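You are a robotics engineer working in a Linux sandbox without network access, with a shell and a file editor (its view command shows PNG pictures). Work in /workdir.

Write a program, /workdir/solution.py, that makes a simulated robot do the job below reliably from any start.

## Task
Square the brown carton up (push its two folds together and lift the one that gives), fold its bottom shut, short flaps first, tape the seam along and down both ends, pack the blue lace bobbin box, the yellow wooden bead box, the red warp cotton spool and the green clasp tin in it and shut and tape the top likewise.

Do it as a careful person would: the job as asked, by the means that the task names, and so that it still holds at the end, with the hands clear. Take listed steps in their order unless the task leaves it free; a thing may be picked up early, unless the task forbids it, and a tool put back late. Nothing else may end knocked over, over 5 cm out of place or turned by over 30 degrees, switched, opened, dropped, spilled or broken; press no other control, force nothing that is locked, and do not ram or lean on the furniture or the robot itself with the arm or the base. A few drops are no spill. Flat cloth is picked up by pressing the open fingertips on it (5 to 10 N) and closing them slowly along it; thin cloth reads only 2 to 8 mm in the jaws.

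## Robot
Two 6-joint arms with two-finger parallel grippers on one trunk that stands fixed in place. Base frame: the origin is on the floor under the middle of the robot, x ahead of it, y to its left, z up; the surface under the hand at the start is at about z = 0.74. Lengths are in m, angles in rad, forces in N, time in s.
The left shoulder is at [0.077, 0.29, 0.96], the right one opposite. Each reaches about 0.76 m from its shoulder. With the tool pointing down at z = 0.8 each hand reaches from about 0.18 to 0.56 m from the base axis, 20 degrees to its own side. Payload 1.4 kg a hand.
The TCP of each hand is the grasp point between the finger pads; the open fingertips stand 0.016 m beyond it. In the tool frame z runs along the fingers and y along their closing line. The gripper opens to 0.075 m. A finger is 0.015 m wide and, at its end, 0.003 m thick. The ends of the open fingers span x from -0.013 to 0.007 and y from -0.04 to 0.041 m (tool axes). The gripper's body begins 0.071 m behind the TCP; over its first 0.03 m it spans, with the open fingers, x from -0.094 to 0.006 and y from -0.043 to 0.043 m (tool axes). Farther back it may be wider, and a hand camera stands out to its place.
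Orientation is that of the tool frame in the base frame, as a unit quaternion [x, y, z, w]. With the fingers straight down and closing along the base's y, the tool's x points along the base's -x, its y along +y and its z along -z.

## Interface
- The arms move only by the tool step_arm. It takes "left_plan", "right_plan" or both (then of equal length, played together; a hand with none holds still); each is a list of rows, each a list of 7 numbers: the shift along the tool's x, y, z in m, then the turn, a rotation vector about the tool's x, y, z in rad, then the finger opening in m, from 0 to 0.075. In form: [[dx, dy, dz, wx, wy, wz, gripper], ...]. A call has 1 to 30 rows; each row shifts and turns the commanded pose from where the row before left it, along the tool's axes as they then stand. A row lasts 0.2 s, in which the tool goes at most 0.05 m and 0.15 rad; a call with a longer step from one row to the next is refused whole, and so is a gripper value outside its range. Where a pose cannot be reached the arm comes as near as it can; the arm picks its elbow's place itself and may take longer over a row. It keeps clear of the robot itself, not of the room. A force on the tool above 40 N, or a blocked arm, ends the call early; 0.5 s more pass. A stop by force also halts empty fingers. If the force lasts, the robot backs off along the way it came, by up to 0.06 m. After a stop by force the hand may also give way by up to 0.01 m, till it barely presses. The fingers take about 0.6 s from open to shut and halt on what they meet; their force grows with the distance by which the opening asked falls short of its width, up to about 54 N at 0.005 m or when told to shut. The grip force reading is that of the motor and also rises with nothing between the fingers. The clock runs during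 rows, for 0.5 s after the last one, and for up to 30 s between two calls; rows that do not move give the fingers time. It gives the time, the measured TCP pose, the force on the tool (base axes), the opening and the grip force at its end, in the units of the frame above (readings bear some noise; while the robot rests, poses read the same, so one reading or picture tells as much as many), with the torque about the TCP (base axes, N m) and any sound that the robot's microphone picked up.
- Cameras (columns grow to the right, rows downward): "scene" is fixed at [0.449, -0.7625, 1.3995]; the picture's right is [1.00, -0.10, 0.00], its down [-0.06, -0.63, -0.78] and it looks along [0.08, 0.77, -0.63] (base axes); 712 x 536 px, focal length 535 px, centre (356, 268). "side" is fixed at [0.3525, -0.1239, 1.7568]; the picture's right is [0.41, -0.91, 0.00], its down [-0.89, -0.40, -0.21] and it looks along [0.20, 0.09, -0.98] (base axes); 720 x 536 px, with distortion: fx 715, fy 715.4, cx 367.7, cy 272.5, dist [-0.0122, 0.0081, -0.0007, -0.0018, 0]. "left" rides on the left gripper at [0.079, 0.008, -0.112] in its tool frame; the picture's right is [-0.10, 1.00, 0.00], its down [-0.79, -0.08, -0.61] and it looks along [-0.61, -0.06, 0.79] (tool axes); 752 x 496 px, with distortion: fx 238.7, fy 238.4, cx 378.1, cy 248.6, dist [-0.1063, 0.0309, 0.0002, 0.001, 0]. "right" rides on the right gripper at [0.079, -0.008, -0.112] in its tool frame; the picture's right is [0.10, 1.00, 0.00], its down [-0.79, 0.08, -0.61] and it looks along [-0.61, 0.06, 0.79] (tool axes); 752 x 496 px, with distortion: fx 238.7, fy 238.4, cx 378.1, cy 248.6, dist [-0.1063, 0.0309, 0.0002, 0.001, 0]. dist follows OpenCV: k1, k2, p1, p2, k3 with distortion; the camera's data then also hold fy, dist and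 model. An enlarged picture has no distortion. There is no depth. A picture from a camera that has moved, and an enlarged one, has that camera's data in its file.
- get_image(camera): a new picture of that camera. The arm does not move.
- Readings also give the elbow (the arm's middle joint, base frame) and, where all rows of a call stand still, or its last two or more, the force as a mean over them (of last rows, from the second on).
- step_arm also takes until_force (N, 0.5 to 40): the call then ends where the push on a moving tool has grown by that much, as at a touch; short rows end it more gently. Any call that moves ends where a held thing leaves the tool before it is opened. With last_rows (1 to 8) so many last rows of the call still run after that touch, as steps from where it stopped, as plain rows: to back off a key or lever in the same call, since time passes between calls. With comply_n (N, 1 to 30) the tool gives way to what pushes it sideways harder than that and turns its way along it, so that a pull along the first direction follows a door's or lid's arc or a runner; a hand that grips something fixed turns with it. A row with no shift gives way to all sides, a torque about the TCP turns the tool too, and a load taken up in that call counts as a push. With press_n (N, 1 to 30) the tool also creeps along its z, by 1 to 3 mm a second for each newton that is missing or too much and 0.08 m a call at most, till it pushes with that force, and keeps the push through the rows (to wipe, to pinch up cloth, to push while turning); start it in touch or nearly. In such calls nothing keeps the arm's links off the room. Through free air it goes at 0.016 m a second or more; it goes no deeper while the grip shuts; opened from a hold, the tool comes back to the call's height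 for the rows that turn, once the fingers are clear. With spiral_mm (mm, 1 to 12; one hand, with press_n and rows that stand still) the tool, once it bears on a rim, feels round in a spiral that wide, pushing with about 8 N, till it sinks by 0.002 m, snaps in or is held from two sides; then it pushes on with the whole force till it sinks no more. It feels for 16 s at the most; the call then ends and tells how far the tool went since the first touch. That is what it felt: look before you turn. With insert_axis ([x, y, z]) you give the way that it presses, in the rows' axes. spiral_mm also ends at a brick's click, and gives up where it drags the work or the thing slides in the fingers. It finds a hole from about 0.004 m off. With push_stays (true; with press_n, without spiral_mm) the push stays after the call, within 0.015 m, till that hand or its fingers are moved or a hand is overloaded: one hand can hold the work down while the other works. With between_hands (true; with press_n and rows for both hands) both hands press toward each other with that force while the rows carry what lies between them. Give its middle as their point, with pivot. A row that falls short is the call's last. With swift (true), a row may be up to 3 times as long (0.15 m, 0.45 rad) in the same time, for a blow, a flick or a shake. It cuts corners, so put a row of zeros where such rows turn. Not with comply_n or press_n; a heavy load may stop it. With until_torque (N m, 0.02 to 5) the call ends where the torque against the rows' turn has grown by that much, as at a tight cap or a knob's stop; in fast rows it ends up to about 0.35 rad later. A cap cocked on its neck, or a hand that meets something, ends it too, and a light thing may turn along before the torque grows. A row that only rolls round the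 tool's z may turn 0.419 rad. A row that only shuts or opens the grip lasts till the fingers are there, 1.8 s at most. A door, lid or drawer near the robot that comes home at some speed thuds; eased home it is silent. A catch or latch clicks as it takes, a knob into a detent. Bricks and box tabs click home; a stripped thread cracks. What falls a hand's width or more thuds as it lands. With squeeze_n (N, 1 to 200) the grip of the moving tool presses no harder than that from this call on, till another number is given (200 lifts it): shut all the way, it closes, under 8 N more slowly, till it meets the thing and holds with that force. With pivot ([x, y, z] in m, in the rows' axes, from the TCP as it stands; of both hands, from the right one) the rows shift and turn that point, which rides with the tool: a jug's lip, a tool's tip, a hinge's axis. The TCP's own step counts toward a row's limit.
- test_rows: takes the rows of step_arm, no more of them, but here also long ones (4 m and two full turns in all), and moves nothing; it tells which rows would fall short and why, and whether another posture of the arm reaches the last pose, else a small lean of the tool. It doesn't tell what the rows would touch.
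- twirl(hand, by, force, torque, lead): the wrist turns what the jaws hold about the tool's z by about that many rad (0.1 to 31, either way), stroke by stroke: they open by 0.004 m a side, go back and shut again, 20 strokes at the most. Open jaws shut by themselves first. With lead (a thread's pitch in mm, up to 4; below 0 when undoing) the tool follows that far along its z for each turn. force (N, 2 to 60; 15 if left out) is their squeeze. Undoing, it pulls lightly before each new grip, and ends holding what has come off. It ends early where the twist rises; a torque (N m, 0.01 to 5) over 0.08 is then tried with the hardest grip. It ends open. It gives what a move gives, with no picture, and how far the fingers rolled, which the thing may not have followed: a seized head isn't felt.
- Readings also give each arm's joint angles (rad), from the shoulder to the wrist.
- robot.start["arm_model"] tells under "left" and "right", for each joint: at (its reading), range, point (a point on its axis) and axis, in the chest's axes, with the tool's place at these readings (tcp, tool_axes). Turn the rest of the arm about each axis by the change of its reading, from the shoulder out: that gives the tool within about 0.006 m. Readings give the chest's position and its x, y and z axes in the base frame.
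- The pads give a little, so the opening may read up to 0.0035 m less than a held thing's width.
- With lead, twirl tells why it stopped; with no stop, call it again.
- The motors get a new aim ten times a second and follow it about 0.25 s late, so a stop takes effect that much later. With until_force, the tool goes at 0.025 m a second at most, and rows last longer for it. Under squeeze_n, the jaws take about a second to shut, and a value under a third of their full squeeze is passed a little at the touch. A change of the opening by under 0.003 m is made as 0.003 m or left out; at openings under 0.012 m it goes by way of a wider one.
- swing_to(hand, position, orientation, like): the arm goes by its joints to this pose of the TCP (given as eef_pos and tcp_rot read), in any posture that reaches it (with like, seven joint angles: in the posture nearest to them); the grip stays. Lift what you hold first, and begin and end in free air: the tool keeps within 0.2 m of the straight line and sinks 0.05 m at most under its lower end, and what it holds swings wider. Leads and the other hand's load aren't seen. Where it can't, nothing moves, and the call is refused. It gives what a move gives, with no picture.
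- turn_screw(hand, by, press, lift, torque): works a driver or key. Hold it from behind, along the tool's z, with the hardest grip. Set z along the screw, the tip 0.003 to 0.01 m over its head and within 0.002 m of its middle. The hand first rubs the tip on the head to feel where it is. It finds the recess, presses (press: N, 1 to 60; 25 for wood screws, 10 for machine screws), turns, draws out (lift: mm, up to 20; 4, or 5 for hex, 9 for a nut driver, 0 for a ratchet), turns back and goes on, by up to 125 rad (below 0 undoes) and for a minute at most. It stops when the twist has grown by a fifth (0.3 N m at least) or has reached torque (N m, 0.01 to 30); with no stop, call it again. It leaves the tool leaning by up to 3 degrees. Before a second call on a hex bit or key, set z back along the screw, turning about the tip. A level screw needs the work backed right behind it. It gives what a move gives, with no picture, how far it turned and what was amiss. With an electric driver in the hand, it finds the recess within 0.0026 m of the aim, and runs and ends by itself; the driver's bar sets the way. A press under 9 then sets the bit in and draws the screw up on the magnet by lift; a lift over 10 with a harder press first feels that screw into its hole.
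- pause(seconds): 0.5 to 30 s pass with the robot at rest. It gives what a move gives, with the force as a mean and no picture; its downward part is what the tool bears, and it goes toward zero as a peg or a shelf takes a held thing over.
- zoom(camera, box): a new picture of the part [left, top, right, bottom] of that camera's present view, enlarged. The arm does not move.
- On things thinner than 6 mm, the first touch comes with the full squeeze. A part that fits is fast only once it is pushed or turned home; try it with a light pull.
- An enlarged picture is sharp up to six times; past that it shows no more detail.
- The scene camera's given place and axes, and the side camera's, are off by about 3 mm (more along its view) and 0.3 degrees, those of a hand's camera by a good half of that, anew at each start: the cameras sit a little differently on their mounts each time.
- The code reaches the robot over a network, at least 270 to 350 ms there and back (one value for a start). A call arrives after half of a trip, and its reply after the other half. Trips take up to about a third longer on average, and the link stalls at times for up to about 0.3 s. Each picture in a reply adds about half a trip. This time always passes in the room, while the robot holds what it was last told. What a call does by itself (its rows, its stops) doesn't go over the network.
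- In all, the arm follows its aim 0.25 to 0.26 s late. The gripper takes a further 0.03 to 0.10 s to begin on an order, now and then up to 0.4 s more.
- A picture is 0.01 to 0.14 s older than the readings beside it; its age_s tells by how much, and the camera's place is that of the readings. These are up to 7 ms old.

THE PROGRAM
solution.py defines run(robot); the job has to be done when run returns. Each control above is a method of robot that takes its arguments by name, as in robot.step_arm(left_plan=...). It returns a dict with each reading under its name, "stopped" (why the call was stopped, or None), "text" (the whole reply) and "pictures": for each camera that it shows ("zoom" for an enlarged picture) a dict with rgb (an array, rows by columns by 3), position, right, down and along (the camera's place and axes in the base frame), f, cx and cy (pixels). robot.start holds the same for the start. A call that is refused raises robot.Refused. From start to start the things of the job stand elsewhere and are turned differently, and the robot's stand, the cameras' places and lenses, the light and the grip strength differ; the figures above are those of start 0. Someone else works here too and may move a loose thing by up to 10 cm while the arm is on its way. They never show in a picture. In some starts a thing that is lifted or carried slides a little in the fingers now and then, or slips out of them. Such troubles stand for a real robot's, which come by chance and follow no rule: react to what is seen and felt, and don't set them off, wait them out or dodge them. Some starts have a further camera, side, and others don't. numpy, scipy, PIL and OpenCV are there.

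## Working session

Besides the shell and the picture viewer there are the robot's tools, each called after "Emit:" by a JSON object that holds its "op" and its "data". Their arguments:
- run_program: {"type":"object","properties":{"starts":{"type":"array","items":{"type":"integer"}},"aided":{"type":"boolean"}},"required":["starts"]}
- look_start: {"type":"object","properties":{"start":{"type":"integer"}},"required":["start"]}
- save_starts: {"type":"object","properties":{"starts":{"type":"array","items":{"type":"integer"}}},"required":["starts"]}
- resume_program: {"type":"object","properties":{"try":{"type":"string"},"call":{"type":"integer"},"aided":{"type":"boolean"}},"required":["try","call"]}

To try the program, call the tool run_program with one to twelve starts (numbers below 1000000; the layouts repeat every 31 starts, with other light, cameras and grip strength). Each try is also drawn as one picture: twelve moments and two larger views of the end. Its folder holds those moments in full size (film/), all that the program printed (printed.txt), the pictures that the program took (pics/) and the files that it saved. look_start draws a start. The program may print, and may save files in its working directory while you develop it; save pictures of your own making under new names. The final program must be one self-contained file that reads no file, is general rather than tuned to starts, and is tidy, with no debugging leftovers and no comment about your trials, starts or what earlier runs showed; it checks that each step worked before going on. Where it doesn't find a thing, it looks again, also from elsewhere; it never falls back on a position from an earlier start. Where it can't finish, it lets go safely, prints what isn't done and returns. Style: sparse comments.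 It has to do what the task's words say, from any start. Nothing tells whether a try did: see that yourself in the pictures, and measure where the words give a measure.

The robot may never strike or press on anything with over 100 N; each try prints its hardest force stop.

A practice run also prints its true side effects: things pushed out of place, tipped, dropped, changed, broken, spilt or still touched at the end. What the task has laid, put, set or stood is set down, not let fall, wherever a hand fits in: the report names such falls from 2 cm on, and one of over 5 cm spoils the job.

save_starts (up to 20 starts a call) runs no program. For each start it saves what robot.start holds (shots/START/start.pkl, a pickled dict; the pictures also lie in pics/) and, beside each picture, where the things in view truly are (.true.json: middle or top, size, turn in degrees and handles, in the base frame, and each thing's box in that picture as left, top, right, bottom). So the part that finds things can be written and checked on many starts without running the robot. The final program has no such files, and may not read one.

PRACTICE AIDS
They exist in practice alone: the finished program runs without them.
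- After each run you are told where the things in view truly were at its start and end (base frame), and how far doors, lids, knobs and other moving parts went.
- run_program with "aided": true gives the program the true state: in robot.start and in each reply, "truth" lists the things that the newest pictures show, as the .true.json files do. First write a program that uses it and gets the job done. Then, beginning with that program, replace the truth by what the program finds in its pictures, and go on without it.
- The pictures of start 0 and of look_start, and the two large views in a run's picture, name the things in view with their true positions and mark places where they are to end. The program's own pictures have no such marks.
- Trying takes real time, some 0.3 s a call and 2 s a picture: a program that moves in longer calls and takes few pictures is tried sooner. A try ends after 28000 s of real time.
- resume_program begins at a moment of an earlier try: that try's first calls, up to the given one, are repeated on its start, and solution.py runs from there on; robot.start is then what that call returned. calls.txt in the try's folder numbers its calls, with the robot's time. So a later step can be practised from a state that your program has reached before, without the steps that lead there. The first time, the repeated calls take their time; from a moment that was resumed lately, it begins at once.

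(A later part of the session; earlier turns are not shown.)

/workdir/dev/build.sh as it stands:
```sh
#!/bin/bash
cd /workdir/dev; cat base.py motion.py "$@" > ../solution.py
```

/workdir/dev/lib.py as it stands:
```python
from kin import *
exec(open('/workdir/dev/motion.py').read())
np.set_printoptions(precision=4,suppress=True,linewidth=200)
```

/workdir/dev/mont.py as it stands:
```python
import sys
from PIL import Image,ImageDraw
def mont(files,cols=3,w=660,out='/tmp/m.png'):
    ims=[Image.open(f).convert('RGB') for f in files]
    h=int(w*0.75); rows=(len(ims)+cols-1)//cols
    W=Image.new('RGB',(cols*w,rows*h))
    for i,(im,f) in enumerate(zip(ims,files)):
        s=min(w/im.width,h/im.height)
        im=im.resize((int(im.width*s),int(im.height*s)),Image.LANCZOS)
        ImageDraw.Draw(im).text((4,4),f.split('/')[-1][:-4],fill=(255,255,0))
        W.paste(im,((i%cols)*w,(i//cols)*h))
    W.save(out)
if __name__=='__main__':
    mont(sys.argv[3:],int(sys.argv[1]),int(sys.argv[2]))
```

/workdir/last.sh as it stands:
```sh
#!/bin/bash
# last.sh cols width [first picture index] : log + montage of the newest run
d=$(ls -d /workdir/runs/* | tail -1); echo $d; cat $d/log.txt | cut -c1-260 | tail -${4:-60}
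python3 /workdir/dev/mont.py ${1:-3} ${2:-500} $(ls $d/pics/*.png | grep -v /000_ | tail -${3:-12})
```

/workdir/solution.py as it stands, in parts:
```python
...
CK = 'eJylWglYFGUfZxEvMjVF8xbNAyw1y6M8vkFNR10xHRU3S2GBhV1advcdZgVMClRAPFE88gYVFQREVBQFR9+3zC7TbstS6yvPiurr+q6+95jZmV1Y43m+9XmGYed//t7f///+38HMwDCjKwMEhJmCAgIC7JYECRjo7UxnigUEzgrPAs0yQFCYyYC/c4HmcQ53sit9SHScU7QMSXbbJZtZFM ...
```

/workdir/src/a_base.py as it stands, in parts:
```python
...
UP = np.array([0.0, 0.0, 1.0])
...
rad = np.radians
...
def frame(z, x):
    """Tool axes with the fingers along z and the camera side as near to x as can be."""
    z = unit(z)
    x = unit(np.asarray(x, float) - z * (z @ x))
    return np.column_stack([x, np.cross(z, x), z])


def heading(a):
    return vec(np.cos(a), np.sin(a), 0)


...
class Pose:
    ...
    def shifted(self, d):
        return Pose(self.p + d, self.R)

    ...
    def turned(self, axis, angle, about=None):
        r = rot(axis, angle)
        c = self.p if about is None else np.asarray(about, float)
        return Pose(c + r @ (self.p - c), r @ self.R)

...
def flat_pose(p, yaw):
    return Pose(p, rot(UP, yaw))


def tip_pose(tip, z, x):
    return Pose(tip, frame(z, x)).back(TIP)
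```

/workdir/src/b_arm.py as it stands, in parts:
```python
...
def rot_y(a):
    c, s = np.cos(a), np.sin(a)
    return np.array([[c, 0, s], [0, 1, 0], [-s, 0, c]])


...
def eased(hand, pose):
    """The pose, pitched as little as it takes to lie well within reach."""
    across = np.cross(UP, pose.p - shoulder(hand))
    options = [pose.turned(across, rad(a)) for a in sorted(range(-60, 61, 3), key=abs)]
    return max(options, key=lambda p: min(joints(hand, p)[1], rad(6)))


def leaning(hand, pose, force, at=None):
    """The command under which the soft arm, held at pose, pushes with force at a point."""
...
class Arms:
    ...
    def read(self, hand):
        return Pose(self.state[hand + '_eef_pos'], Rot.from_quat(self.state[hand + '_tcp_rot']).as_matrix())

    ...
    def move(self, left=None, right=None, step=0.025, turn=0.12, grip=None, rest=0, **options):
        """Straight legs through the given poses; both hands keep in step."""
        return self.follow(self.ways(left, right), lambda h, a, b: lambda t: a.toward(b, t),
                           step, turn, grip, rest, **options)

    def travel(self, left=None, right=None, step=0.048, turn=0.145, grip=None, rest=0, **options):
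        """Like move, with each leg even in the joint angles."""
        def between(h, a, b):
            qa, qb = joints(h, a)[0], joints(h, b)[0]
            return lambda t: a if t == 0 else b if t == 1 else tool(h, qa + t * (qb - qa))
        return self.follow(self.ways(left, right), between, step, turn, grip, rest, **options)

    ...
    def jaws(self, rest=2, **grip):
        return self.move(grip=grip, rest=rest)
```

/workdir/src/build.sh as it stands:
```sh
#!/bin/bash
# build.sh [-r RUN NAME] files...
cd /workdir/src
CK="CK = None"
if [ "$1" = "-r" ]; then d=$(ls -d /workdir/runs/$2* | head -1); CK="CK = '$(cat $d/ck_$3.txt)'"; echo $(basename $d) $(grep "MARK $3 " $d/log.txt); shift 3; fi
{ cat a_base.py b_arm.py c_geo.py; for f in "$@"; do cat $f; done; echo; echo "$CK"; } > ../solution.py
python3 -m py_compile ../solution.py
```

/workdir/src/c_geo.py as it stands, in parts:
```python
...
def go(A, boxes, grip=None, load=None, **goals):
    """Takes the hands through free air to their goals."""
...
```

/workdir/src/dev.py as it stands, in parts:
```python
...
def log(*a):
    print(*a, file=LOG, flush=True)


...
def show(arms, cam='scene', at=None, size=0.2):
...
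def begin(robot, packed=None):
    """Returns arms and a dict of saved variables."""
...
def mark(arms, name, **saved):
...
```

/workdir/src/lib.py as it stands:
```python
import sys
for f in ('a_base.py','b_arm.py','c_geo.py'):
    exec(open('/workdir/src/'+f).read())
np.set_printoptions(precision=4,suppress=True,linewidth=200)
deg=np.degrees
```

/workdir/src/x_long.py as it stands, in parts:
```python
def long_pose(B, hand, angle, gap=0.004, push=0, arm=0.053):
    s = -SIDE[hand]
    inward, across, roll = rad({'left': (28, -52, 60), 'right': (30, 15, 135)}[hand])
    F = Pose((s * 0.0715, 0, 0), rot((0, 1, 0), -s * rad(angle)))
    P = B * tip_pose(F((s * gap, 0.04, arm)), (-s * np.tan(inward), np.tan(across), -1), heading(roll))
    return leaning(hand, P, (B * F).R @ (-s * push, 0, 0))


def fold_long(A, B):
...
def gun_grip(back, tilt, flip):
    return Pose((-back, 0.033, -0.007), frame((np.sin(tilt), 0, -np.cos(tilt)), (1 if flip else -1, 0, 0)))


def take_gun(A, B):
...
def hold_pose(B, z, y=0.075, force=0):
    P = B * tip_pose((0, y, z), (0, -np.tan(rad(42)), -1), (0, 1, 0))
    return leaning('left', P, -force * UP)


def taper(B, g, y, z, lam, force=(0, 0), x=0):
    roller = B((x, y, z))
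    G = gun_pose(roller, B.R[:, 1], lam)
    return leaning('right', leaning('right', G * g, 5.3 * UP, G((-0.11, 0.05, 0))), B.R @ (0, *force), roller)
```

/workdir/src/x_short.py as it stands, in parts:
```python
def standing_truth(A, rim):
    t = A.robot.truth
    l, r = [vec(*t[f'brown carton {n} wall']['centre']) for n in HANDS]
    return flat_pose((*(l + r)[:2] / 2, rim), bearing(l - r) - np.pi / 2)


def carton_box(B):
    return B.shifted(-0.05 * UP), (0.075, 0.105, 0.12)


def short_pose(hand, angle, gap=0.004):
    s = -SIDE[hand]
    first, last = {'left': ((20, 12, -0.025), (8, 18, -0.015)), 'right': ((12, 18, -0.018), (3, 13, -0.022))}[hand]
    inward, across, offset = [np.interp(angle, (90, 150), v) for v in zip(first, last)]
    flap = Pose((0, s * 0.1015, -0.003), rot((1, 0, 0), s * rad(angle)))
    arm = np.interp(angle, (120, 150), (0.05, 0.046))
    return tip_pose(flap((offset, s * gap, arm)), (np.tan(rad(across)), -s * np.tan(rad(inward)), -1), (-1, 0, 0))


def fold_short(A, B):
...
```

View /workdir/shots/24/pics/000_scene.png

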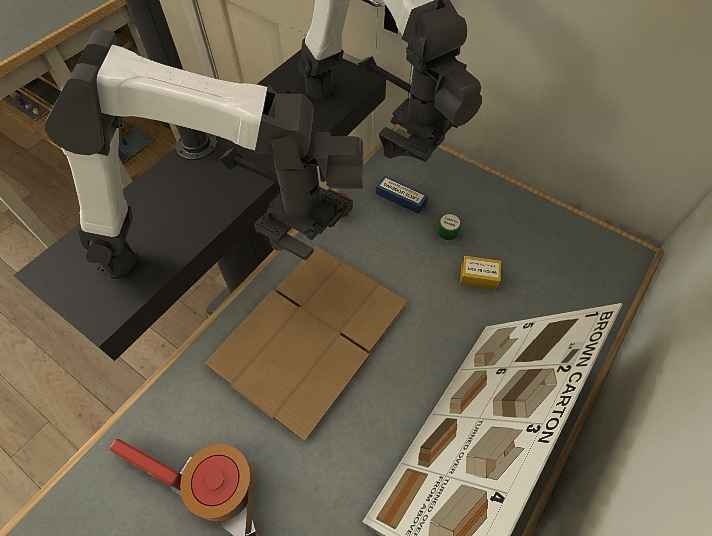

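```bash
cd /workdir; cat /tmp/s5.py; cat dev/camx.py; ls runs/039*/ runs/039*/pics; cat runs/039*/printed.txt | cut -c1-400 | head -60; ls pics
```

```text
import sys; sys.path.insert(0,'/workdir/src')
from lib import *
import itertools
exec(open('/workdir/src/x_long.py').read())
GUN=np.array([(0,0,z,0.015) for z in(-0.015,0.015)]+[(-0.1045+0.03*np.cos(a),0.059+0.03*np.sin(a),0,0.03) for a in np.arange(8)*np.pi/4]+[(u,0.033,0,0.019) for u in np.arange(-0.17,-0.29,-0.027)]+[(-0.04,0.015,-0.02,0.015)])
PLAT=(flat_pose((-0.03,0,0.8),0),(0.2,0.43,0.05))
res=[]
for x,y,yaw in itertools.product((0.42,0.46),(-0.2,-0.14,-0.08),(25,35,45,55,65)):
 for tilt in (10,25):
  best=None
  g=gun_grip(0.19,rad(tilt),True)
  for lam in (55,65,75):
    R=[]; mr=9; plat=9
    for rim in (0.91,0.846):
        B=flat_pose((x,y,rim),rad(yaw))
        bb=[]
        for yy,zz,l in((-0.115,-0.06,0),(-0.11,0.015,0),(0.115,-0.055,42)):
            mr=min(mr,joints('right',gun_pose(B((0,yy,zz)),B.R[:,1],l)*g)[1])
        for yy,zz in((0.103,0.015),(0.115,-0.055)):
            G=gun_pose(B((0,yy,zz)),B.R[:,1],lam); P=G*g
            mr=min(mr,joints('right',P)[1]); a=arm_balls('right',P,0.022); plat=min(plat,clear_of_box(a,*PLAT))
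            bb+=[a,placed(G,GUN)]
        R.append((B,np.vstack(bb)))
    if mr<rad(8) or plat<0.02: continue
    for hx,hy,tx,ty in itertools.product((-0.05,0,0.05),(-0.06,-0.02,0.02,0.06),(-45,-30,-15,0,20,35),(-20,-35,-50,-62)):
        s=1e9
        for B,bb in R:
            P=B*tip_pose((hx,hy,0.004),(np.tan(rad(tx)),np.tan(rad(ty)),-1),(0,1,0))
            ml=joints('left',P)[1]
            if ml<rad(8): s=-1e9;break
            c=clear_of_balls(arm_balls('left',P,0.0),bb)
            s=min(s,c*1000,deg(ml)*2,deg(mr)*2,plat*1000-10)
        if s>0 and (best is None or s>best[0]): best=(round(s),x,y,yaw,'tilt',tilt,'lam',lam,hx,hy,tx,ty,'mr',round(deg(mr)),'ml',round(deg(ml)),'plat',round(plat*1000))
  if best: res.append(best)
for r in sorted(res,reverse=True)[:25]: print(r)
import numpy as np,cv2,json
from PIL import Image
def load(path):
    c=json.load(open(path[:-4]+'.json')); c['rgb']=np.array(Image.open(path).convert('RGB')); return c
def proj(c,P):
    P=np.asarray(P,float)-np.array(c['position']); A=np.array([c['right'],c['down'],c['along']])
    q=P@A.T; x=q[...,0]/q[...,2]; y=q[...,1]/q[...,2]
    if 'dist' in c:
        k1,k2,p1,p2,k3=c['dist']; r=x*x+y*y; g=1+k1*r+k2*r*r+k3*r**3
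        x,y=x*g+2*p1*x*y+p2*(r+2*x*x),y*g+p1*(r+2*y*y)+2*p2*x*y
    return np.stack([c['f']*x+c['cx'],c.get('fy',c['f'])*y+c['cy']],-1)
def rect(c,o,u,v,ur,vr,res,grid=0.01):
    U,V=np.meshgrid(np.arange(ur[0],ur[1],res),np.arange(vr[1],vr[0],-res))
    P=np.array(o)+U[...,None]*np.array(u)+V[...,None]*np.array(v)
    m=proj(c,P).astype(np.float32)
    im=cv2.remap(c['rgb'],m[...,0],m[...,1],cv2.INTER_CUBIC)
    ov=im.copy()
    if grid:
        for k in range(int(np.ceil(ur[0]/grid)),int(ur[1]/grid)+1):
            x=int((k*grid-ur[0])/res); cv2.line(ov,(x,0),(x,im.shape[0]),(0,255,255),1)
            if k%2==0: cv2.putText(im,str(round(k*grid*1000)),(x+1,10),0,0.35,(255,255,0))
        for k in range(int(np.ceil(vr[0]/grid)),int(vr[1]/grid)+1):
            y=int((vr[1]-k*grid)/res); cv2.line(ov,(0,y),(im.shape[1],y),(0,255,255),1)
            if k%2==0: cv2.putText(im,str(round(k*grid*1000)),(0,y),0,0.35,(255,255,0))
        im=cv2.addWeighted(im,0.8,ov,0.2,0)
    return im
runs/039_start24/:
calls.txt
film
film.png
log.txt
pics
printed.txt
solution.py

runs/039_start24/pics:
152_left.json
152_left.png
154_left.json
154_left.png
156_left.json
156_left.png
157_zoom.json
157_zoom.png
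158_zoom.json
158_zoom.png
```

```bash
cd /workdir; ./last.sh 3 520 6 10
```

```text
/workdir/runs/039_start24
[  3.5021  40.1502  89.8795  36.1148  24.9751 -74.7787]
#113 t239 l [500 141 869] e[-0 1 -1|-0 -0 -0] F[-4 -1 1] o55.9 
#115 t242 r [283 95 1003] e[-1 3 -5|1 2 1] F[-1 -4 -3] o21.8 
#117 t246 r [295 78 1119] e[-1 3 -8|0 2 0] F[-0 0 -6] o21.8 
   PIC119 bb=90 bt=1 bw=93 fb=90 ft=1 lb=93 lt=-0 lw=87 rb=91 carton[0.384, -0.193, 0.86] -55.0 90 pe gun[0.307, 0.033, 1.102] -57.0 90
   PIC120 bb=90 bt=1 bw=93 fb=90 ft=1 lb=93 lt=-0 lw=87 rb=91 carton[0.384, -0.193, 0.86] -55.0 90 pe gun[0.307, 0.033, 1.102] -57.0 90
```

View /tmp/m.png

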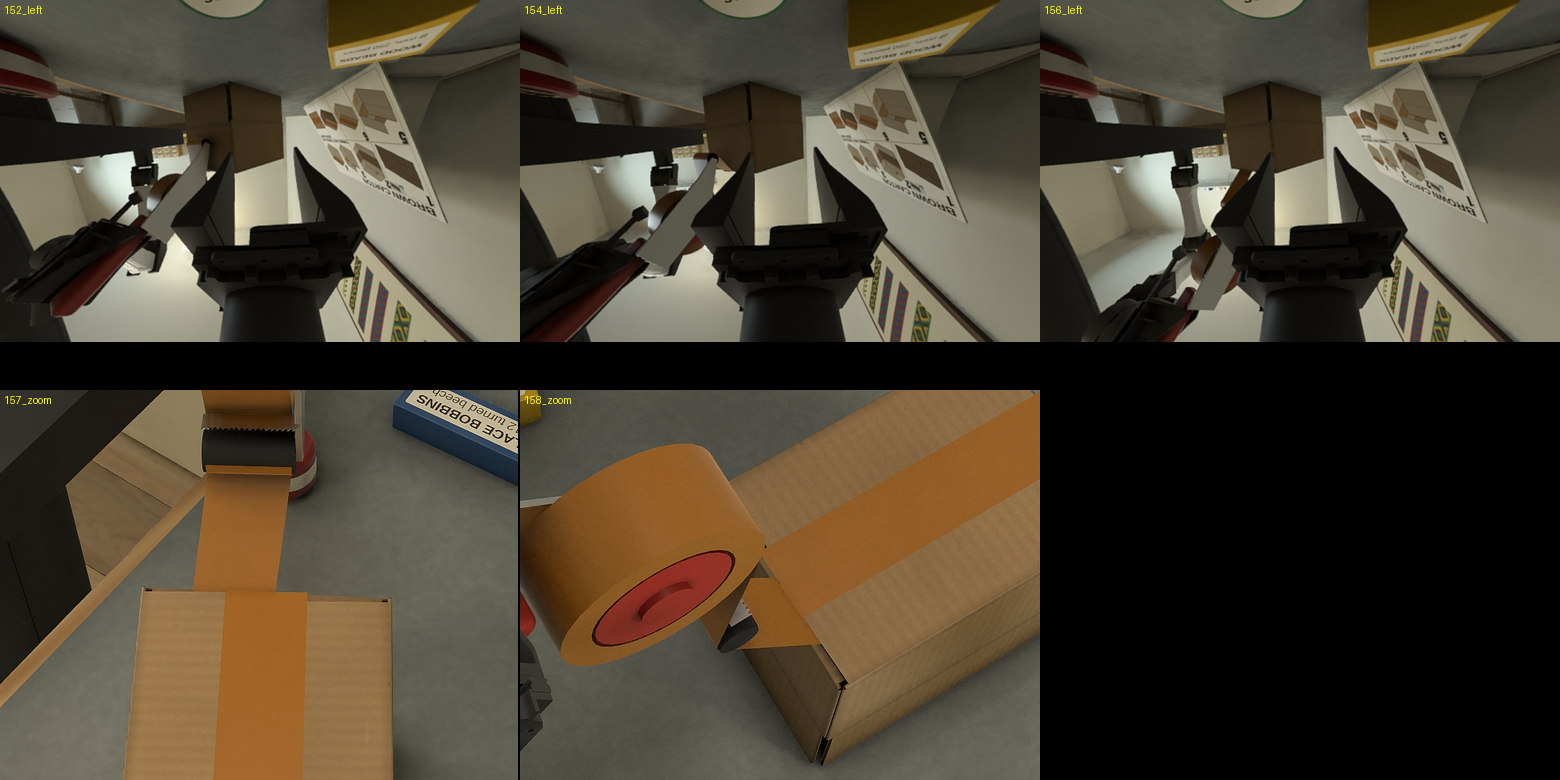

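```bash
cd /workdir; ls runs/00*/pics runs/01*/pics | head -80; cat src/x_gun1.py | head -60
```

```text
runs/002_start1/pics:
000_left.json
000_left.png
000_right.json
000_right.png
000_scene.json
000_scene.png
000_side.json
000_side.png

runs/004_start17/pics:
000_left.json
000_left.png
000_right.json
000_right.png
000_scene.json
000_scene.png
000_side.json
000_side.png
001_zoom.json
001_zoom.png
002_zoom.json
002_zoom.png
003_zoom.json
003_zoom.png
004_side.json
004_side.png

runs/005_start29/pics:
000_left.json
000_left.png
000_right.json
000_right.png
000_scene.json
000_scene.png
000_side.json
000_side.png
001_zoom.json
001_zoom.png
002_zoom.json
002_zoom.png
014_right.json
014_right.png
015_zoom.json
015_zoom.png
018_right.json
018_right.png
020_scene.json
020_scene.png
021_side.json
021_side.png

runs/006_start27/pics:
000_left.json
000_left.png
000_right.json
000_right.png
000_scene.json
000_scene.png
000_side.json
000_side.png
003_scene.json
003_scene.png
010_zoom.json
010_zoom.png
011_left.json
011_left.png
012_right.json
012_right.png

runs/007_start27/pics:
000_left.json
000_left.png
000_right.json
000_right.png
000_scene.json
000_scene.png
000_side.json
000_side.png
005_scene.json
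def gun_pose(roller, T, lam):
    u = -mix(UP, T, rad(lam)); n = np.cross(UP, T)
    return Pose(roller, np.column_stack([u, np.cross(n, u), n]))


def gun_grip(back, tilt, flip):
    return Pose((-back, 0.033, -0.007), frame((np.sin(tilt), 0, -np.cos(tilt)), (1 if flip else -1, 0, 0)))


def run(robot):
    A, S = begin(robot, CK)
    t = A.robot.truth['red tape gun']
    C = flat_pose(t['centre'], rad(t['yaw']))
    G = C * flat_pose((0.1415, -0.0505, 0), 0)
    g = gun_grip(0.22, 0, False)
    P = G * g
    A.travel(left=Pose((0.3, 0.3, 1.0), frame((0.4, 0, -1), (-1, 0, 0))), right=P.back(0.12), grip={'right': 0.05})
    A.move(right=P, rest=1)
    A.jaws(right=0)
    show(A, at=C.p)
    turn = rad(58) - C.yaw
    A.move(right=[P.shifted(0.012 * UP)] + [P.turned(UP, turn * k / 4, C.p).shifted(0.012 * UP) for k in range(1, 5)] + [P.turned(UP, turn, C.p)], step=0.02)
    A.jaws(right=0.05)
    G = G.turned(UP, turn, C.p)
    A.move(right=A.cmd['right'].back(0.08))
    g = gun_grip(0.19, rad(15), True)
    P = G * g
    A.travel(right=P.back(0.08))
    show(A, at=C.p)
    A.move(right=P, rest=1)
    A.jaws(right=0)
    show(A, at=C.p)
    A.move(right=P.shifted(0.15 * UP))
    show(A, at=C.p + 0.1 * UP)
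    T = heading(rad(115))
    c = vec(*A.robot.truth['brown carton back wall']['centre'][:2], 0.751)
    at = lambda s, z, lam: gun_pose(c + s * T + (z + 0.012) * UP, T, lam) * g
    A.travel(right=at(-0.08, 0.06, 20))
    show(A, at=c + 0.1 * UP, size=0.3)
    mark(A, 'air', c=c, g=g)
    for z in (0.01, -0.003, -0.008):
        A.move(right=at(-0.08, z, 20), step=0.01, rest=1)
    show(A, at=c + 0.1 * UP)
    for s in (-0.04, 0.0, 0.04):
        A.move(right=at(s, -0.008, 20), step=0.008, rest=1)
    show(A, at=c + 0.1 * UP)
    mark(A, 'laid', c=c, g=g)
    A.move(right=at(0.04, 0.03, 20), step=0.008, rest=1)
    show(A, at=c + 0.1 * UP)
```

```bash
cd /workdir; python3 dev/mont.py 2 780 runs/004_start17/pics/00[123]_zoom.png runs/005_start29/pics/002_zoom.png
```

```text
(no output)
```

View /tmp/m.png

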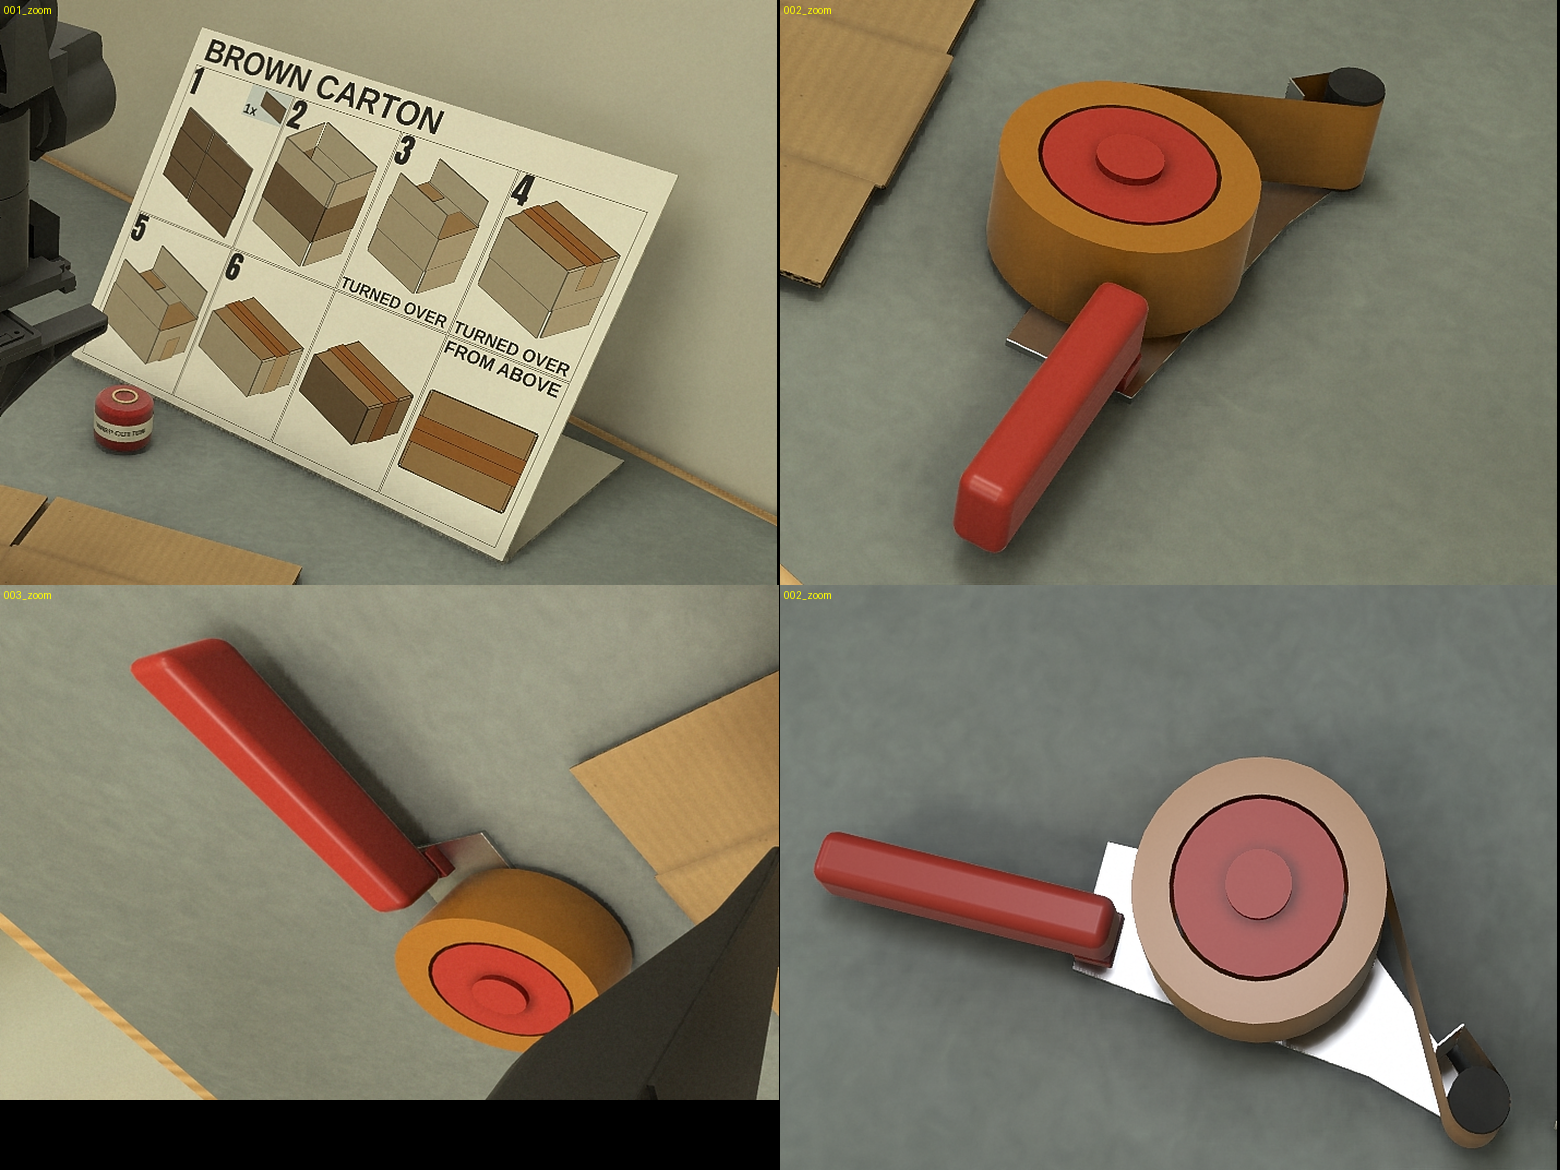

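```bash
cd /workdir; for r in 031 032 037 038; do echo "--- $r"; awk '/^def (run|held|stand)/{p=1} /^CK/{p=0} p' runs/$r*/solution.py | tail -42 | cut -c1-220; done; cat src/fake.py src/lib.py
```

```text
--- 031
def run(robot):
    A, S = begin(robot, CK)
    a = flat_pose((0.438, -0.085, TABLE + 0.073), rad(2))
    box = [(a, (0.125, 0.11, 0.075))]
    go(A, box, left=Pose((0.3, 0.3, 0.98), frame((0.4, 0, -1), (-1, 0, 0))))
    def pinch(depth, pitch, side, slant=rad(10)):
        z = heading(slant)
        g = tip_pose((-0.12 + depth, 0.03, 0.0715), z, side * np.cross(UP, z))
        return g.turned((0, 1, 0), rad(pitch), (-0.12, 0, 0.0715))
    for side in (1, -1):
        for p in (20, 30, 40):
            log(side, p, [np.round(np.degrees(joints('right', a * pinch(d, p, side).shifted(s))[0])) for d, s in ((0.03, 0), (0.03, vec(-0.05, 0, 0)))])
    g = a * pinch(0.028, 35, -1)
    go(A, box, right=g.shifted((-0.05, 0, 0.0)), grip={'right': 0.07})
    A.move(right=g.shifted((0.008, 0, 0)), step=0.015)
    show(A, at=a.p, size=0.25)
    A.robot.get_image(camera='right')
    A.move(right=g.shifted((0.012, 0, 0.025)), step=0.008, grip={'right': 0}, rest=3)
    show(A, at=a.p, size=0.25)
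    A.robot.get_image(camera='right')
    A.move(right=g.shifted((0.03, 0, 0.1)), step=0.02)
    show(A, at=a.p, size=0.25)
    A.robot.get_image(camera='right')
    P = g.shifted((0.1, -0.05, 0.14)).turned((0, 1, 0), rad(45))
    A.move(right=[P.toward(A.cmd['right'], 0.5).shifted(0.02 * UP), P], step=0.02)
    show(A, at=a.p, size=0.25)
    A.robot.get_image(camera='right')
    mark(A, 'hang')

--- 032
                    break
                b = placed(p, balls)
                m = min(m, *[clear_of_box(b, flat_pose((x, 0, -0.015), 0), (0.0015, 0.1, 0.085)) / 0.015 for x in (-0.0715, 0.0715)],
                        clear_of_box(b[balls[:, 2] < -0.02], short_flap(h, rad(a)) * flat_pose((0, 0, 0.035), 0), (0.067, 0.0015, 0.035)) / 0.008,
                        (-SIDE[h] * b[:, 1] - b[:, 3]).min() / 0.025 + 0.4)
            return m
        style[h] = max(((rad(i), rad(a), rad(r), o) for i in (10, 15, 20) for a in (-15, 0, 10, 20, 25, 30) for r in range(0, 360, 15) for o in (-0.03, -0.015, 0, 0.015, 0.03)), key=score)
        log(h, 'short', score(style[h]), np.degrees(style[h][:3]), style[h][3])
    at = lambda h, a, gap=0.004: B * short_pose(h, rad(a), *style[h], gap)
    go(A, [(B.shifted(-0.05 * UP), (0.075, 0.105, 0.12))], **{h: at(h, 0, 0.035) for h in HANDS}, grip={'left': 0, 'right': 0})
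    for angles in (0, 15, 30), (45, 60), (75, 90), (105, 120, 135):
        A.move(*[[at(h, a) for a in angles] for h in HANDS], step=0.01)
        show(A, at=B.p, size=0.25)
    A.robot.pause(seconds=4)
    A.move(*[[at(h, a) for a in (120, 105, 90, 75)] + [eased(h, at(h, 75).shifted(d * UP)) for d in (0.04, 0.09)] for h in HANDS], step=0.015)
    show(A, at=B.p, size=0.25)


def held(B, tilt, pitch, along=0.03, slant=rad(10)):
    """Tool pose that holds the far flap of a carton standing at B and tipped back by tilt on its near foot."""
    hinge = Pose((0.0715, along, 0), np.eye(3)).turned((0, 1, 0), -tilt, (-0.073, 0, -0.17)).p
    z = rot_y(pitch) @ heading(slant)
    return B * Pose(hinge - 0.058 * (rot_y(pitch) @ (1, 0, 0)), frame(z, (0, -1, 0)))


def run(robot):
    A, S = begin(robot, CK)
    B = flat_pose((0.44, -0.16, 0.91), rad(25))
    p = rad(80)
    A.move(right=held(B, rad(22), p).shifted(0.015 * UP), step=0.025)
    show(A, at=B.p, size=0.3)
    A.move(right=[held(B, rad(t), p) for t in (22, 15, 8, 0)], step=0.012, rest=1)
    show(A, at=B.p, size=0.3)
    A.jaws(right=0.04)
    A.move(right=[eased('right', A.cmd['right'].shifted(d * UP)) for d in (0.03, 0.06)])
    show(A, at=B.p, size=0.3)
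    mark(A, 'stood')
    B = standing_truth(A, 0.91)
    log(B.p, np.degrees(B.yaw))
    fold_short(A, B)
    mark(A, 'short')

--- 037
    A.move(right=[P.shifted(0.012 * UP)] + [P.turned(UP, turn * k / 4, C.p).shifted(0.012 * UP) for k in range(1, 5)] + [P.turned(UP, turn, C.p)], step=0.02)
    A.jaws(right=0.05)
    G = G.turned(UP, turn, C.p)
    A.move(right=A.cmd['right'].back(0.08))
    g = gun_grip(0.19, rad(15), True)
    P = G * g
    A.travel(right=P.back(0.08))
    A.move(right=P, rest=1)
    A.jaws(right=0)
    A.move(right=P.shifted(0.15 * UP))
    return g


def hold_pose(B, z, y=0.075, force=0):
    P = B * tip_pose((0, y, z), (0, -np.tan(rad(42)), -1), (0, 1, 0))
    return leaning('left', P, -force * UP)


def taper(B, g, y, z, lam, force=(0, 0), x=0):
    roller = B((x, y, z))
    G = gun_pose(roller, B.R[:, 1], lam)
    return leaning('right', leaning('right', G * g, 5.3 * UP, G((-0.11, 0.05, 0))), B.R @ (0, *force), roller)
def run(robot):
    A, S = begin(robot, CK)
    B = standing_truth(A, 0.91)
    go(A, [carton_box(B)], left=hold_pose(B, 0.08), grip={'left': 0.056})
    g = take_gun(A, B)
    A.move(left=hold_pose(B, 0.045), step=0.012)
    A.move(left=[hold_pose(B, 0.035, force=3), hold_pose(B, 0.02, force=7), hold_pose(B, 0.006, force=14)], step=0.008, rest=1)
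    show(A, at=B.p, size=0.25)
    B = standing_truth(A, 0.91)
    A.travel(right=[taper(B, g, -0.26, 0, 0, x=-0.03), taper(B, g, -0.14, -0.06, 0)])
    show(A, at=B.p, size=0.3)
    mark(A, 'gun', B=B, g=g)
    A.move(right=[taper(B, g, -0.115, -0.06, 0), taper(B, g, -0.115, -0.06, 0, (5, 0))], step=0.008, rest=2)
    show(A, at=B((0, -0.1, 0)), size=0.15)
    A.move(right=taper(B, g, -0.115, -0.01, 0, (5, 2)), step=0.008)
    show(A, at=B((0, -0.1, 0)), size=0.15)
    A.move(right=[taper(B, g, -0.103 - 0.012 * np.cos(a), 0.003 + 0.012 * np.sin(a), 5, (5, -7 * np.sin(a))) for a in rad([0, 30, 60, 90])] + [taper(B, g, -0.04, 0.015, 10, (3, -8))], step=0.008)
    show(A, at=B((0, -0.1, 0)), size=0.15)
    mark(A, 'top', B=B, g=g)

--- 038
    A.move(right=P, rest=1)
    A.jaws(right=0)
    turn = rad(58) - C.yaw
    A.move(right=[P.shifted(0.012 * UP)] + [P.turned(UP, turn * k / 4, C.p).shifted(0.012 * UP) for k in range(1, 5)] + [P.turned(UP, turn, C.p)], step=0.02)
    A.jaws(right=0.05)
    G = G.turned(UP, turn, C.p)
    A.move(right=A.cmd['right'].back(0.08))
    g = gun_grip(0.19, rad(15), True)
    P = G * g
    A.travel(right=P.back(0.08))
    A.move(right=P, rest=1)
    A.jaws(right=0)
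    A.move(right=P.shifted(0.15 * UP))
    return g


def hold_pose(B, z, y=0.075, force=0):
    P = B * tip_pose((0, y, z), (0, -np.tan(rad(42)), -1), (0, 1, 0))
    return leaning('left', P, -force * UP)


def taper(B, g, y, z, lam, force=(0, 0), x=0):
    roller = B((x, y, z))
    G = gun_pose(roller, B.R[:, 1], lam)
    return leaning('right', leaning('right', G * g, 5.3 * UP, G((-0.11, 0.05, 0))), B.R @ (0, *force), roller)
def run(robot):
    A, S = begin(robot, CK)
    B, g = S['B'], S['g']
    A.move(left=[hold_pose(B, 0.006, force=3), hold_pose(B, 0.04, 0.1)], step=0.012)
    A.move(left=eased('left', Pose((0.5, 0.25, 0.9), frame((0.7, -0.5, -0.4), (0, -0.6, -1)))), step=0.04)
    show(A, at=B.p, size=0.25)
    A.move(right=[taper(B, g, 0.03, 0.015, 30, (3, -8)), taper(B, g, 0.09, 0.015, 50, (3, -8))], step=0.01)
    show(A, at=B.p, size=0.25)
    mark(A, 'edge', B=B, g=g)
    A.move(right=[taper(B, g, 0.103 + 0.012 * np.sin(a), 0.003 + 0.012 * np.cos(a), 58, (2 * np.cos(a) - 1 * np.sin(a), -6 * np.cos(a) - 2 * np.sin(a))) for a in rad([0, 30, 60, 90])], step=0.006)
    show(A, at=B.p, size=0.25)
    A.robot.get_image(camera='left')
    A.move(right=taper(B, g, 0.112, -0.06, 58, (-1, -2)), step=0.008)
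    show(A, at=B.p, size=0.25)
    A.robot.get_image(camera='left')
    mark(A, 'down', B=B, g=g)

"""Dry run of solution.py on a perfect robot: catches typos and reach problems."""
import sys,pickle,json,os,numpy as np
from scipy.spatial.transform import Rotation as Rot
os.makedirs('/tmp/fake',exist_ok=True); os.chdir('/tmp/fake')
s=int(sys.argv[1]); ns={'__name__':'solution'}
exec(open('/workdir/solution.py').read(),ns)
class R:
    class Refused(Exception): pass
    def __init__(r):
        r.start=pickle.load(open(f'/workdir/shots/{s}/start.pkl','rb'))
        r.start['truth']=[t for c in r.start['pictures'] for t in json.load(open(f'/workdir/shots/{s}/pics/000_{c}.true.json'))['things']]
        r.st={k:v for k,v in r.start.items() if k not in('pictures','truth')}; r.st['text']=''
        if ns.get('CK'):
            cmd=ns['loads'](ns['zlib'].decompress(ns['base64'].b64decode(ns['CK'])))[1]
            for h,P in cmd.items(): r.st[h+'_eef_pos']=r.start[h+'_eef_pos']=P.p; r.st[h+'_tcp_rot']=r.start[h+'_tcp_rot']=Rot.from_matrix(P.R).as_quat()
    def step_arm(r,**k):
        for h in('left','right'):
            p=np.array(r.st[h+'_eef_pos']);Q=Rot.from_quat(r.st[h+'_tcp_rot'])
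            for w in k.get(h+'_plan',[]):
                assert np.linalg.norm(w[:3])<=.0501 and np.linalg.norm(w[3:6])<=.1501,w
                p=p+Q.apply(w[:3]);Q=Q*Rot.from_rotvec(w[3:6]);r.st[h+'_opening']=w[6]
            r.st[h+'_eef_pos']=p;r.st[h+'_tcp_rot']=Q.as_quat()
        r.st['time']+=.85+.2*len(k.get('left_plan',k.get('right_plan')))
        return dict(r.st)
    def swing_to(r,**k): return dict(r.st)
    def pause(r,seconds): r.st['time']+=seconds; return dict(r.st)
    def get_image(r,camera): return {'pictures':{camera:r.start['pictures'][camera]},'truth':r.start['truth']}
    def zoom(r,camera,box): return {'pictures':{'zoom':r.start['pictures'][camera]},'truth':r.start['truth']}
ns['Arms'].feel=lambda self,**p:(self.move(**p),{h:0 for h in p})[1]
if len(sys.argv)>2: exec(sys.argv[2],ns)
ns['run'](R())
L=open('log.txt').read().split('\n')
print('\n'.join(l for l in L if '!!' in l or 'MARK' in l)); print([l for l in L if l.startswith('#')][-1])
import sys
for f in ('a_base.py','b_arm.py','c_geo.py'):
    exec(open('/workdir/src/'+f).read())
np.set_printoptions(precision=4,suppress=True,linewidth=200)
deg=np.degrees
```

```bash
cd /workdir/src; python3 - <<'E'
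import re
s=open('x_short.py').read()
s=s.replace("""    first, last = {'left': ((20, 12, -0.025), (8, 18, -0.015)), 'right': ((12, 18, -0.018), (3, 13, -0.022))}[hand]
    inward, across, offset = [np.interp(angle, (90, 150), v) for v in zip(first, last)]
""","""    styles = {'left': ((25, 8, -0.015), (20, 10, -0.018), (10, 10, -0.02)), 'right': ((20, 35, 0), (10, 25, 0), (3, 10, -0.028))}[hand]
    inward, across, offset = [np.interp(angle, (30, 90, 150), v) for v in zip(*styles)]
""")
s+='''

def held(B, tilt, pitch, along=0.03, slant=rad(10)):
    hinge = Pose((0.0715, along, 0), np.eye(3)).turned((0, 1, 0), -tilt, (-0.073, 0, -0.17)).p
    z = rot_y(pitch) @ heading(slant)
    return B * Pose(hinge - 0.058 * (rot_y(pitch) @ (1, 0, 0)), frame(z, (0, -1, 0)))


def set_down(A, B, p=rad(80)):
    A.move(right=held(B, rad(22), p).shifted(0.015 * UP), step=0.025)
    A.move(right=[held(B, rad(t), p) for t in (22, 15, 8, 0)], step=0.012, rest=1)
    A.jaws(right=0.04)
    A.move(right=[eased('right', A.cmd['right'].shifted(d * UP)) for d in (0.03, 0.06)])
    show(A, at=B.p, size=0.3)
'''
open('x_short.py','w').write(s)
s=open('x_long.py').read()
s=s.replace("{'left': (28, -52, 60), 'right': (30, 15, 135)}","{'left': (40, -55, 160), 'right': (40, 20, 75)}").replace("F((s * gap, 0.04, arm))","F((s * gap, 0.02, arm))")
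s=s.replace("g = gun_grip(0.19, rad(15), True)","g = gun_grip(0.19, rad(25), True)")
s=s.replace("""step=0.01)
            show(A, at=B.p, size=0.25)
""","""step=0.01)
""")
s+='''

def keep_pose(B, z, force=0, y=0.04):
    P = B * tip_pose((0.05, y, z), (-1, -0.9, -1), (0, 1, 0))
    return leaning('left', P, -force * UP)
'''
open('x_long.py','w').write(s)
E
cat > x_t.py <<'E'
def run(robot):
    A, S = begin(robot, CK)
    B = flat_pose((0.425, -0.145, 0.91), rad(44))
    set_down(A, B)
    mark(A, 'stood')
    B = standing_truth(A, 0.91)
    log(B.p, np.degrees(B.yaw))
    fold_short(A, B)
    B = standing_truth(A, 0.91)
    fold_long(A, B)
    mark(A, 'long')
    B = standing_truth(A, 0.91)
    go(A, [carton_box(B)], left=hold_pose(B, 0.08), grip={'left': 0.056})
    g = take_gun(A, B)
    A.move(left=hold_pose(B, 0.045), step=0.012)
    A.move(left=[hold_pose(B, 0.035, force=3), hold_pose(B, 0.02, force=7), hold_pose(B, 0.006, force=14)], step=0.008, rest=1)
    show(A, at=B.p, size=0.25)
    B = standing_truth(A, 0.91)
    A.travel(right=[taper(B, g, -0.26, 0, 0, x=-0.03), taper(B, g, -0.14, -0.06, 0)])
    mark(A, 'gun', B=B, g=g)
    A.move(right=[taper(B, g, -0.115, -0.06, 0), taper(B, g, -0.115, -0.06, 0, (5, 0))], step=0.008, rest=2)
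    A.move(right=taper(B, g, -0.115, -0.01, 0, (5, 2)), step=0.008)
    A.move(right=[taper(B, g, -0.103 - 0.012 * np.cos(a), 0.003 + 0.012 * np.sin(a), 5, (5, -7 * np.sin(a))) for a in rad([0, 30, 60, 90])] + [taper(B, g, -0.04, 0.015, 10, (3, -8))], step=0.008)
    show(A, at=B.p, size=0.25)
    mark(A, 'top', B=B, g=g)
    A.move(left=[hold_pose(B, 0.006, force=3), hold_pose(B, 0.03, 0.08)], step=0.012)
    A.move(left=keep_pose(B, 0.03), grip={'left': 0})
    A.move(left=[keep_pose(B, 0.005), keep_pose(B, 0.003, 10)], step=0.008, rest=1)
    show(A, at=B.p, size=0.25)
    A.move(right=[taper(B, g, 0.03, 0.015, 30, (3, -8)), taper(B, g, 0.09, 0.015, 50, (3, -8))], step=0.01)
    show(A, at=B.p, size=0.25)
    mark(A, 'edge', B=B, g=g)
    A.move(right=[taper(B, g, 0.103 + 0.012 * np.sin(a), 0.003 + 0.012 * np.cos(a), 56, (2 * np.cos(a) - 5 * np.sin(a), -7 * np.cos(a) - 2 * np.sin(a))) for a in rad([0, 30, 60, 90])], step=0.006)
    show(A, at=B.p, size=0.25)
    A.move(right=taper(B, g, 0.115, -0.06, 56, (-5, -2)), step=0.008)
    show(A, at=B((0, 0.1, -0.02)), size=0.15)
    mark(A, 'down', B=B, g=g)
E
./build.sh -r 031 hang dev.py x_short.py x_long.py x_t.py; python3 fake.py 24 "standing_truth=lambda A,r: flat_pose((0.425,-0.145,r),rad(44))"
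```

```text
031_start24 == MARK hang call 42
== MARK stood call 48
== MARK long call 68
   !!MARGIN right 1.3 row 21 [-20.  48.  25.  61.  34. -41.]
== MARK gun call 83
== MARK top call 88
== MARK edge call 95
== MARK down call 100
#100 t125 r [261 23 992] e[-0 0 0|0 -0 0] F[0 -1 -0] o0.0 ['']
```

```bash
cd /workdir/src; sed -i 's/taper(B, g, -0.26, 0, 0, x=-0.03)/taper(B, g, -0.21, -0.02, 0, x=-0.08)/' x_t.py; ./build.sh -r 031 hang dev.py x_short.py x_long.py x_t.py; python3 fake.py 24 "standing_truth=lambda A,r: flat_pose((0.425,-0.145,r),rad(44))"
```

```text
031_start24 == MARK hang call 42
== MARK stood call 48
== MARK long call 68
== MARK gun call 83
== MARK top call 88
== MARK edge call 95
== MARK down call 100
#100 t125 r [261 23 992] e[-0 0 -0|0 -0 0] F[0 -1 -0] o0.0 ['']
```

Emit:
{"op": "resume_program", "data": {"try": "031_start24", "call": 42, "aided": true}}

```text
start 24: the program ran to its end; ended at 232 s after 58 calls; force stops 0; side effects: carton left bottom is still touched; carton back bottom is still touched; tape gun is still touched; picture: runs/040_start24/film.png
truly, at the start (base frame, m): brown carton middle [0.395, -0.1, 0.741], turned -90.0 degrees; blue lace bobbin box middle [0.352, 0.221, 0.754], turned -176.0 degrees; brown carton inside top [0.35, -0.1, 0.813], turned -90.0 degrees; yellow wooden bead box middle [0.601, 0.135, 0.758], turned -154.0 degrees; red warp cotton spool middle [0.259, 0.109, 0.761], turned -59.0 degrees; green clasp tin middle [0.489, 0.201, 0.757], turned -168.0 degrees; brown carton left bottom flap middle [0.313, -0.07, 0.747], turned to 0.0 degrees (shut 90.0, open 0.0); brown carton front bottom flap middle [0.31, -0.1, 0.741], turned to 0.0 degrees (shut 90.0, open 0.0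); brown carton left wall middle [0.395, -0.07, 0.747], turned to 2.0 degrees (shut 90.0, open 0.0); brown carton back bottom flap middle [0.309, -0.24, 0.75], turned to 0.0 degrees (shut 90.0, open 0.0); brown carton back wall middle [0.395, -0.24, 0.75], turned to 178.0 degrees (shut 90.0, open 0.0); brown carton left top flap middle [0.477, -0.07, 0.747], turned to 0.0 degrees (shut 90.0, open 0.0); brown carton front top flap middle [0.48, -0.1, 0.741], turned to 0.0 degrees (shut 90.0, open 0.0); brown carton back top flap middle [0.48, -0.24, 0.75], turned to 0.0 degrees (shut 90.0, open 0.0); red tape gun middle [0.414, -0.486, 0.769], turned 10.0 degrees; door lever middle [0.089, 0.522, 1.021], turned to -0.0 degrees (shut 0.0, open 40.0)
truly, at the end (base frame, m): brown carton middle [0.262, -0.099, 0.91], turned -105.0 degrees; blue lace bobbin box middle [0.352, 0.221, 0.754], turned -176.0 degrees; brown carton inside top [0.343, -0.12, 0.914], turned -105.0 degrees; yellow wooden bead box middle [0.601, 0.135, 0.758], turned -154.0 degrees; red warp cotton spool middle [0.259, 0.109, 0.761], turned -59.0 degrees; green clasp tin middle [0.489, 0.201, 0.757], turned -168.0 degrees; brown carton left bottom flap middle [0.362, -0.057, 0.918], turned to 85.5 degrees (shut 90.0, open 0.0); brown carton back bottom flap middle [0.429, -0.142, 0.91], turned to -11.9 degrees (shut 90.0, open 0.0); red tape gun middle [0.276, -0.061, 1.012], turned -43.0 degrees; brown carton left wall middle [0.348, -0.016, 0.875], turned to 89.8 degrees (shut 90.0, open 0.0); brown carton front bottom flap middle [0.254, -0.097, 0.966], turned to -97.9 degrees (shut 90.0, open 0.0); brown carton back wall middle [0.383, -0.13, 0.84], turned to 90.2 degrees (shut 90.0, open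 0.0); brown carton right bottom flap middle [0.333, -0.187, 0.925], turned to 71.3 degrees (shut 90.0, open 0.0); brown carton left top flap middle [0.309, -0.007, 0.803], turned to 2.2 degrees (shut 90.0, open 0.0); brown carton back top flap middle [0.337, -0.119, 0.768], turned to 9.2 degrees (shut 90.0, open 0.0); brown carton front top flap middle [0.222, -0.088, 0.835], turned to 0.9 degrees (shut 90.0, open 0.0)
truly, parts that move: brown carton left bottom flap turns from 90 (shut) to 0 (open) degrees: 0 at the start, 0 to 123.9 on the way, 85.5 at the end; brown carton front bottom flap turns from 90 (shut) to 0 (open) degrees: 0 at the start, -97.9 to 13.8 on the way, -97.9 at the end; brown carton left wall turns from 90 (shut) to 0 (open) degrees: 2 at the start, 2 to 92.5 on the way, 89.8 at the end; brown carton back bottom flap turns from 90 (shut) to 0 (open) degrees: 0 at the start, -19.4 to 18.6 on the way, -11.9 at the end; brown carton back wall turns from 90 (shut) to 0 (open) degrees: 178 at the start, 87.5 to 178 on the way, 90.2 at the end; brown carton left top flap turns from 90 (shut) to 0 (open) degrees: 0 at the start, -0.8 to 2.9 on the way, 2.2 at the end; brown carton front top flap turns from 90 (shut) to 0 (open) degrees: 0 at the start, -4.3 to 4.8 on the way, 0.9 at the end; brown carton back top flap turns from 90 (shut) to 0 (open) degrees: 0 at the start, 0 to 18 on the way, 9.2 at the end
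```

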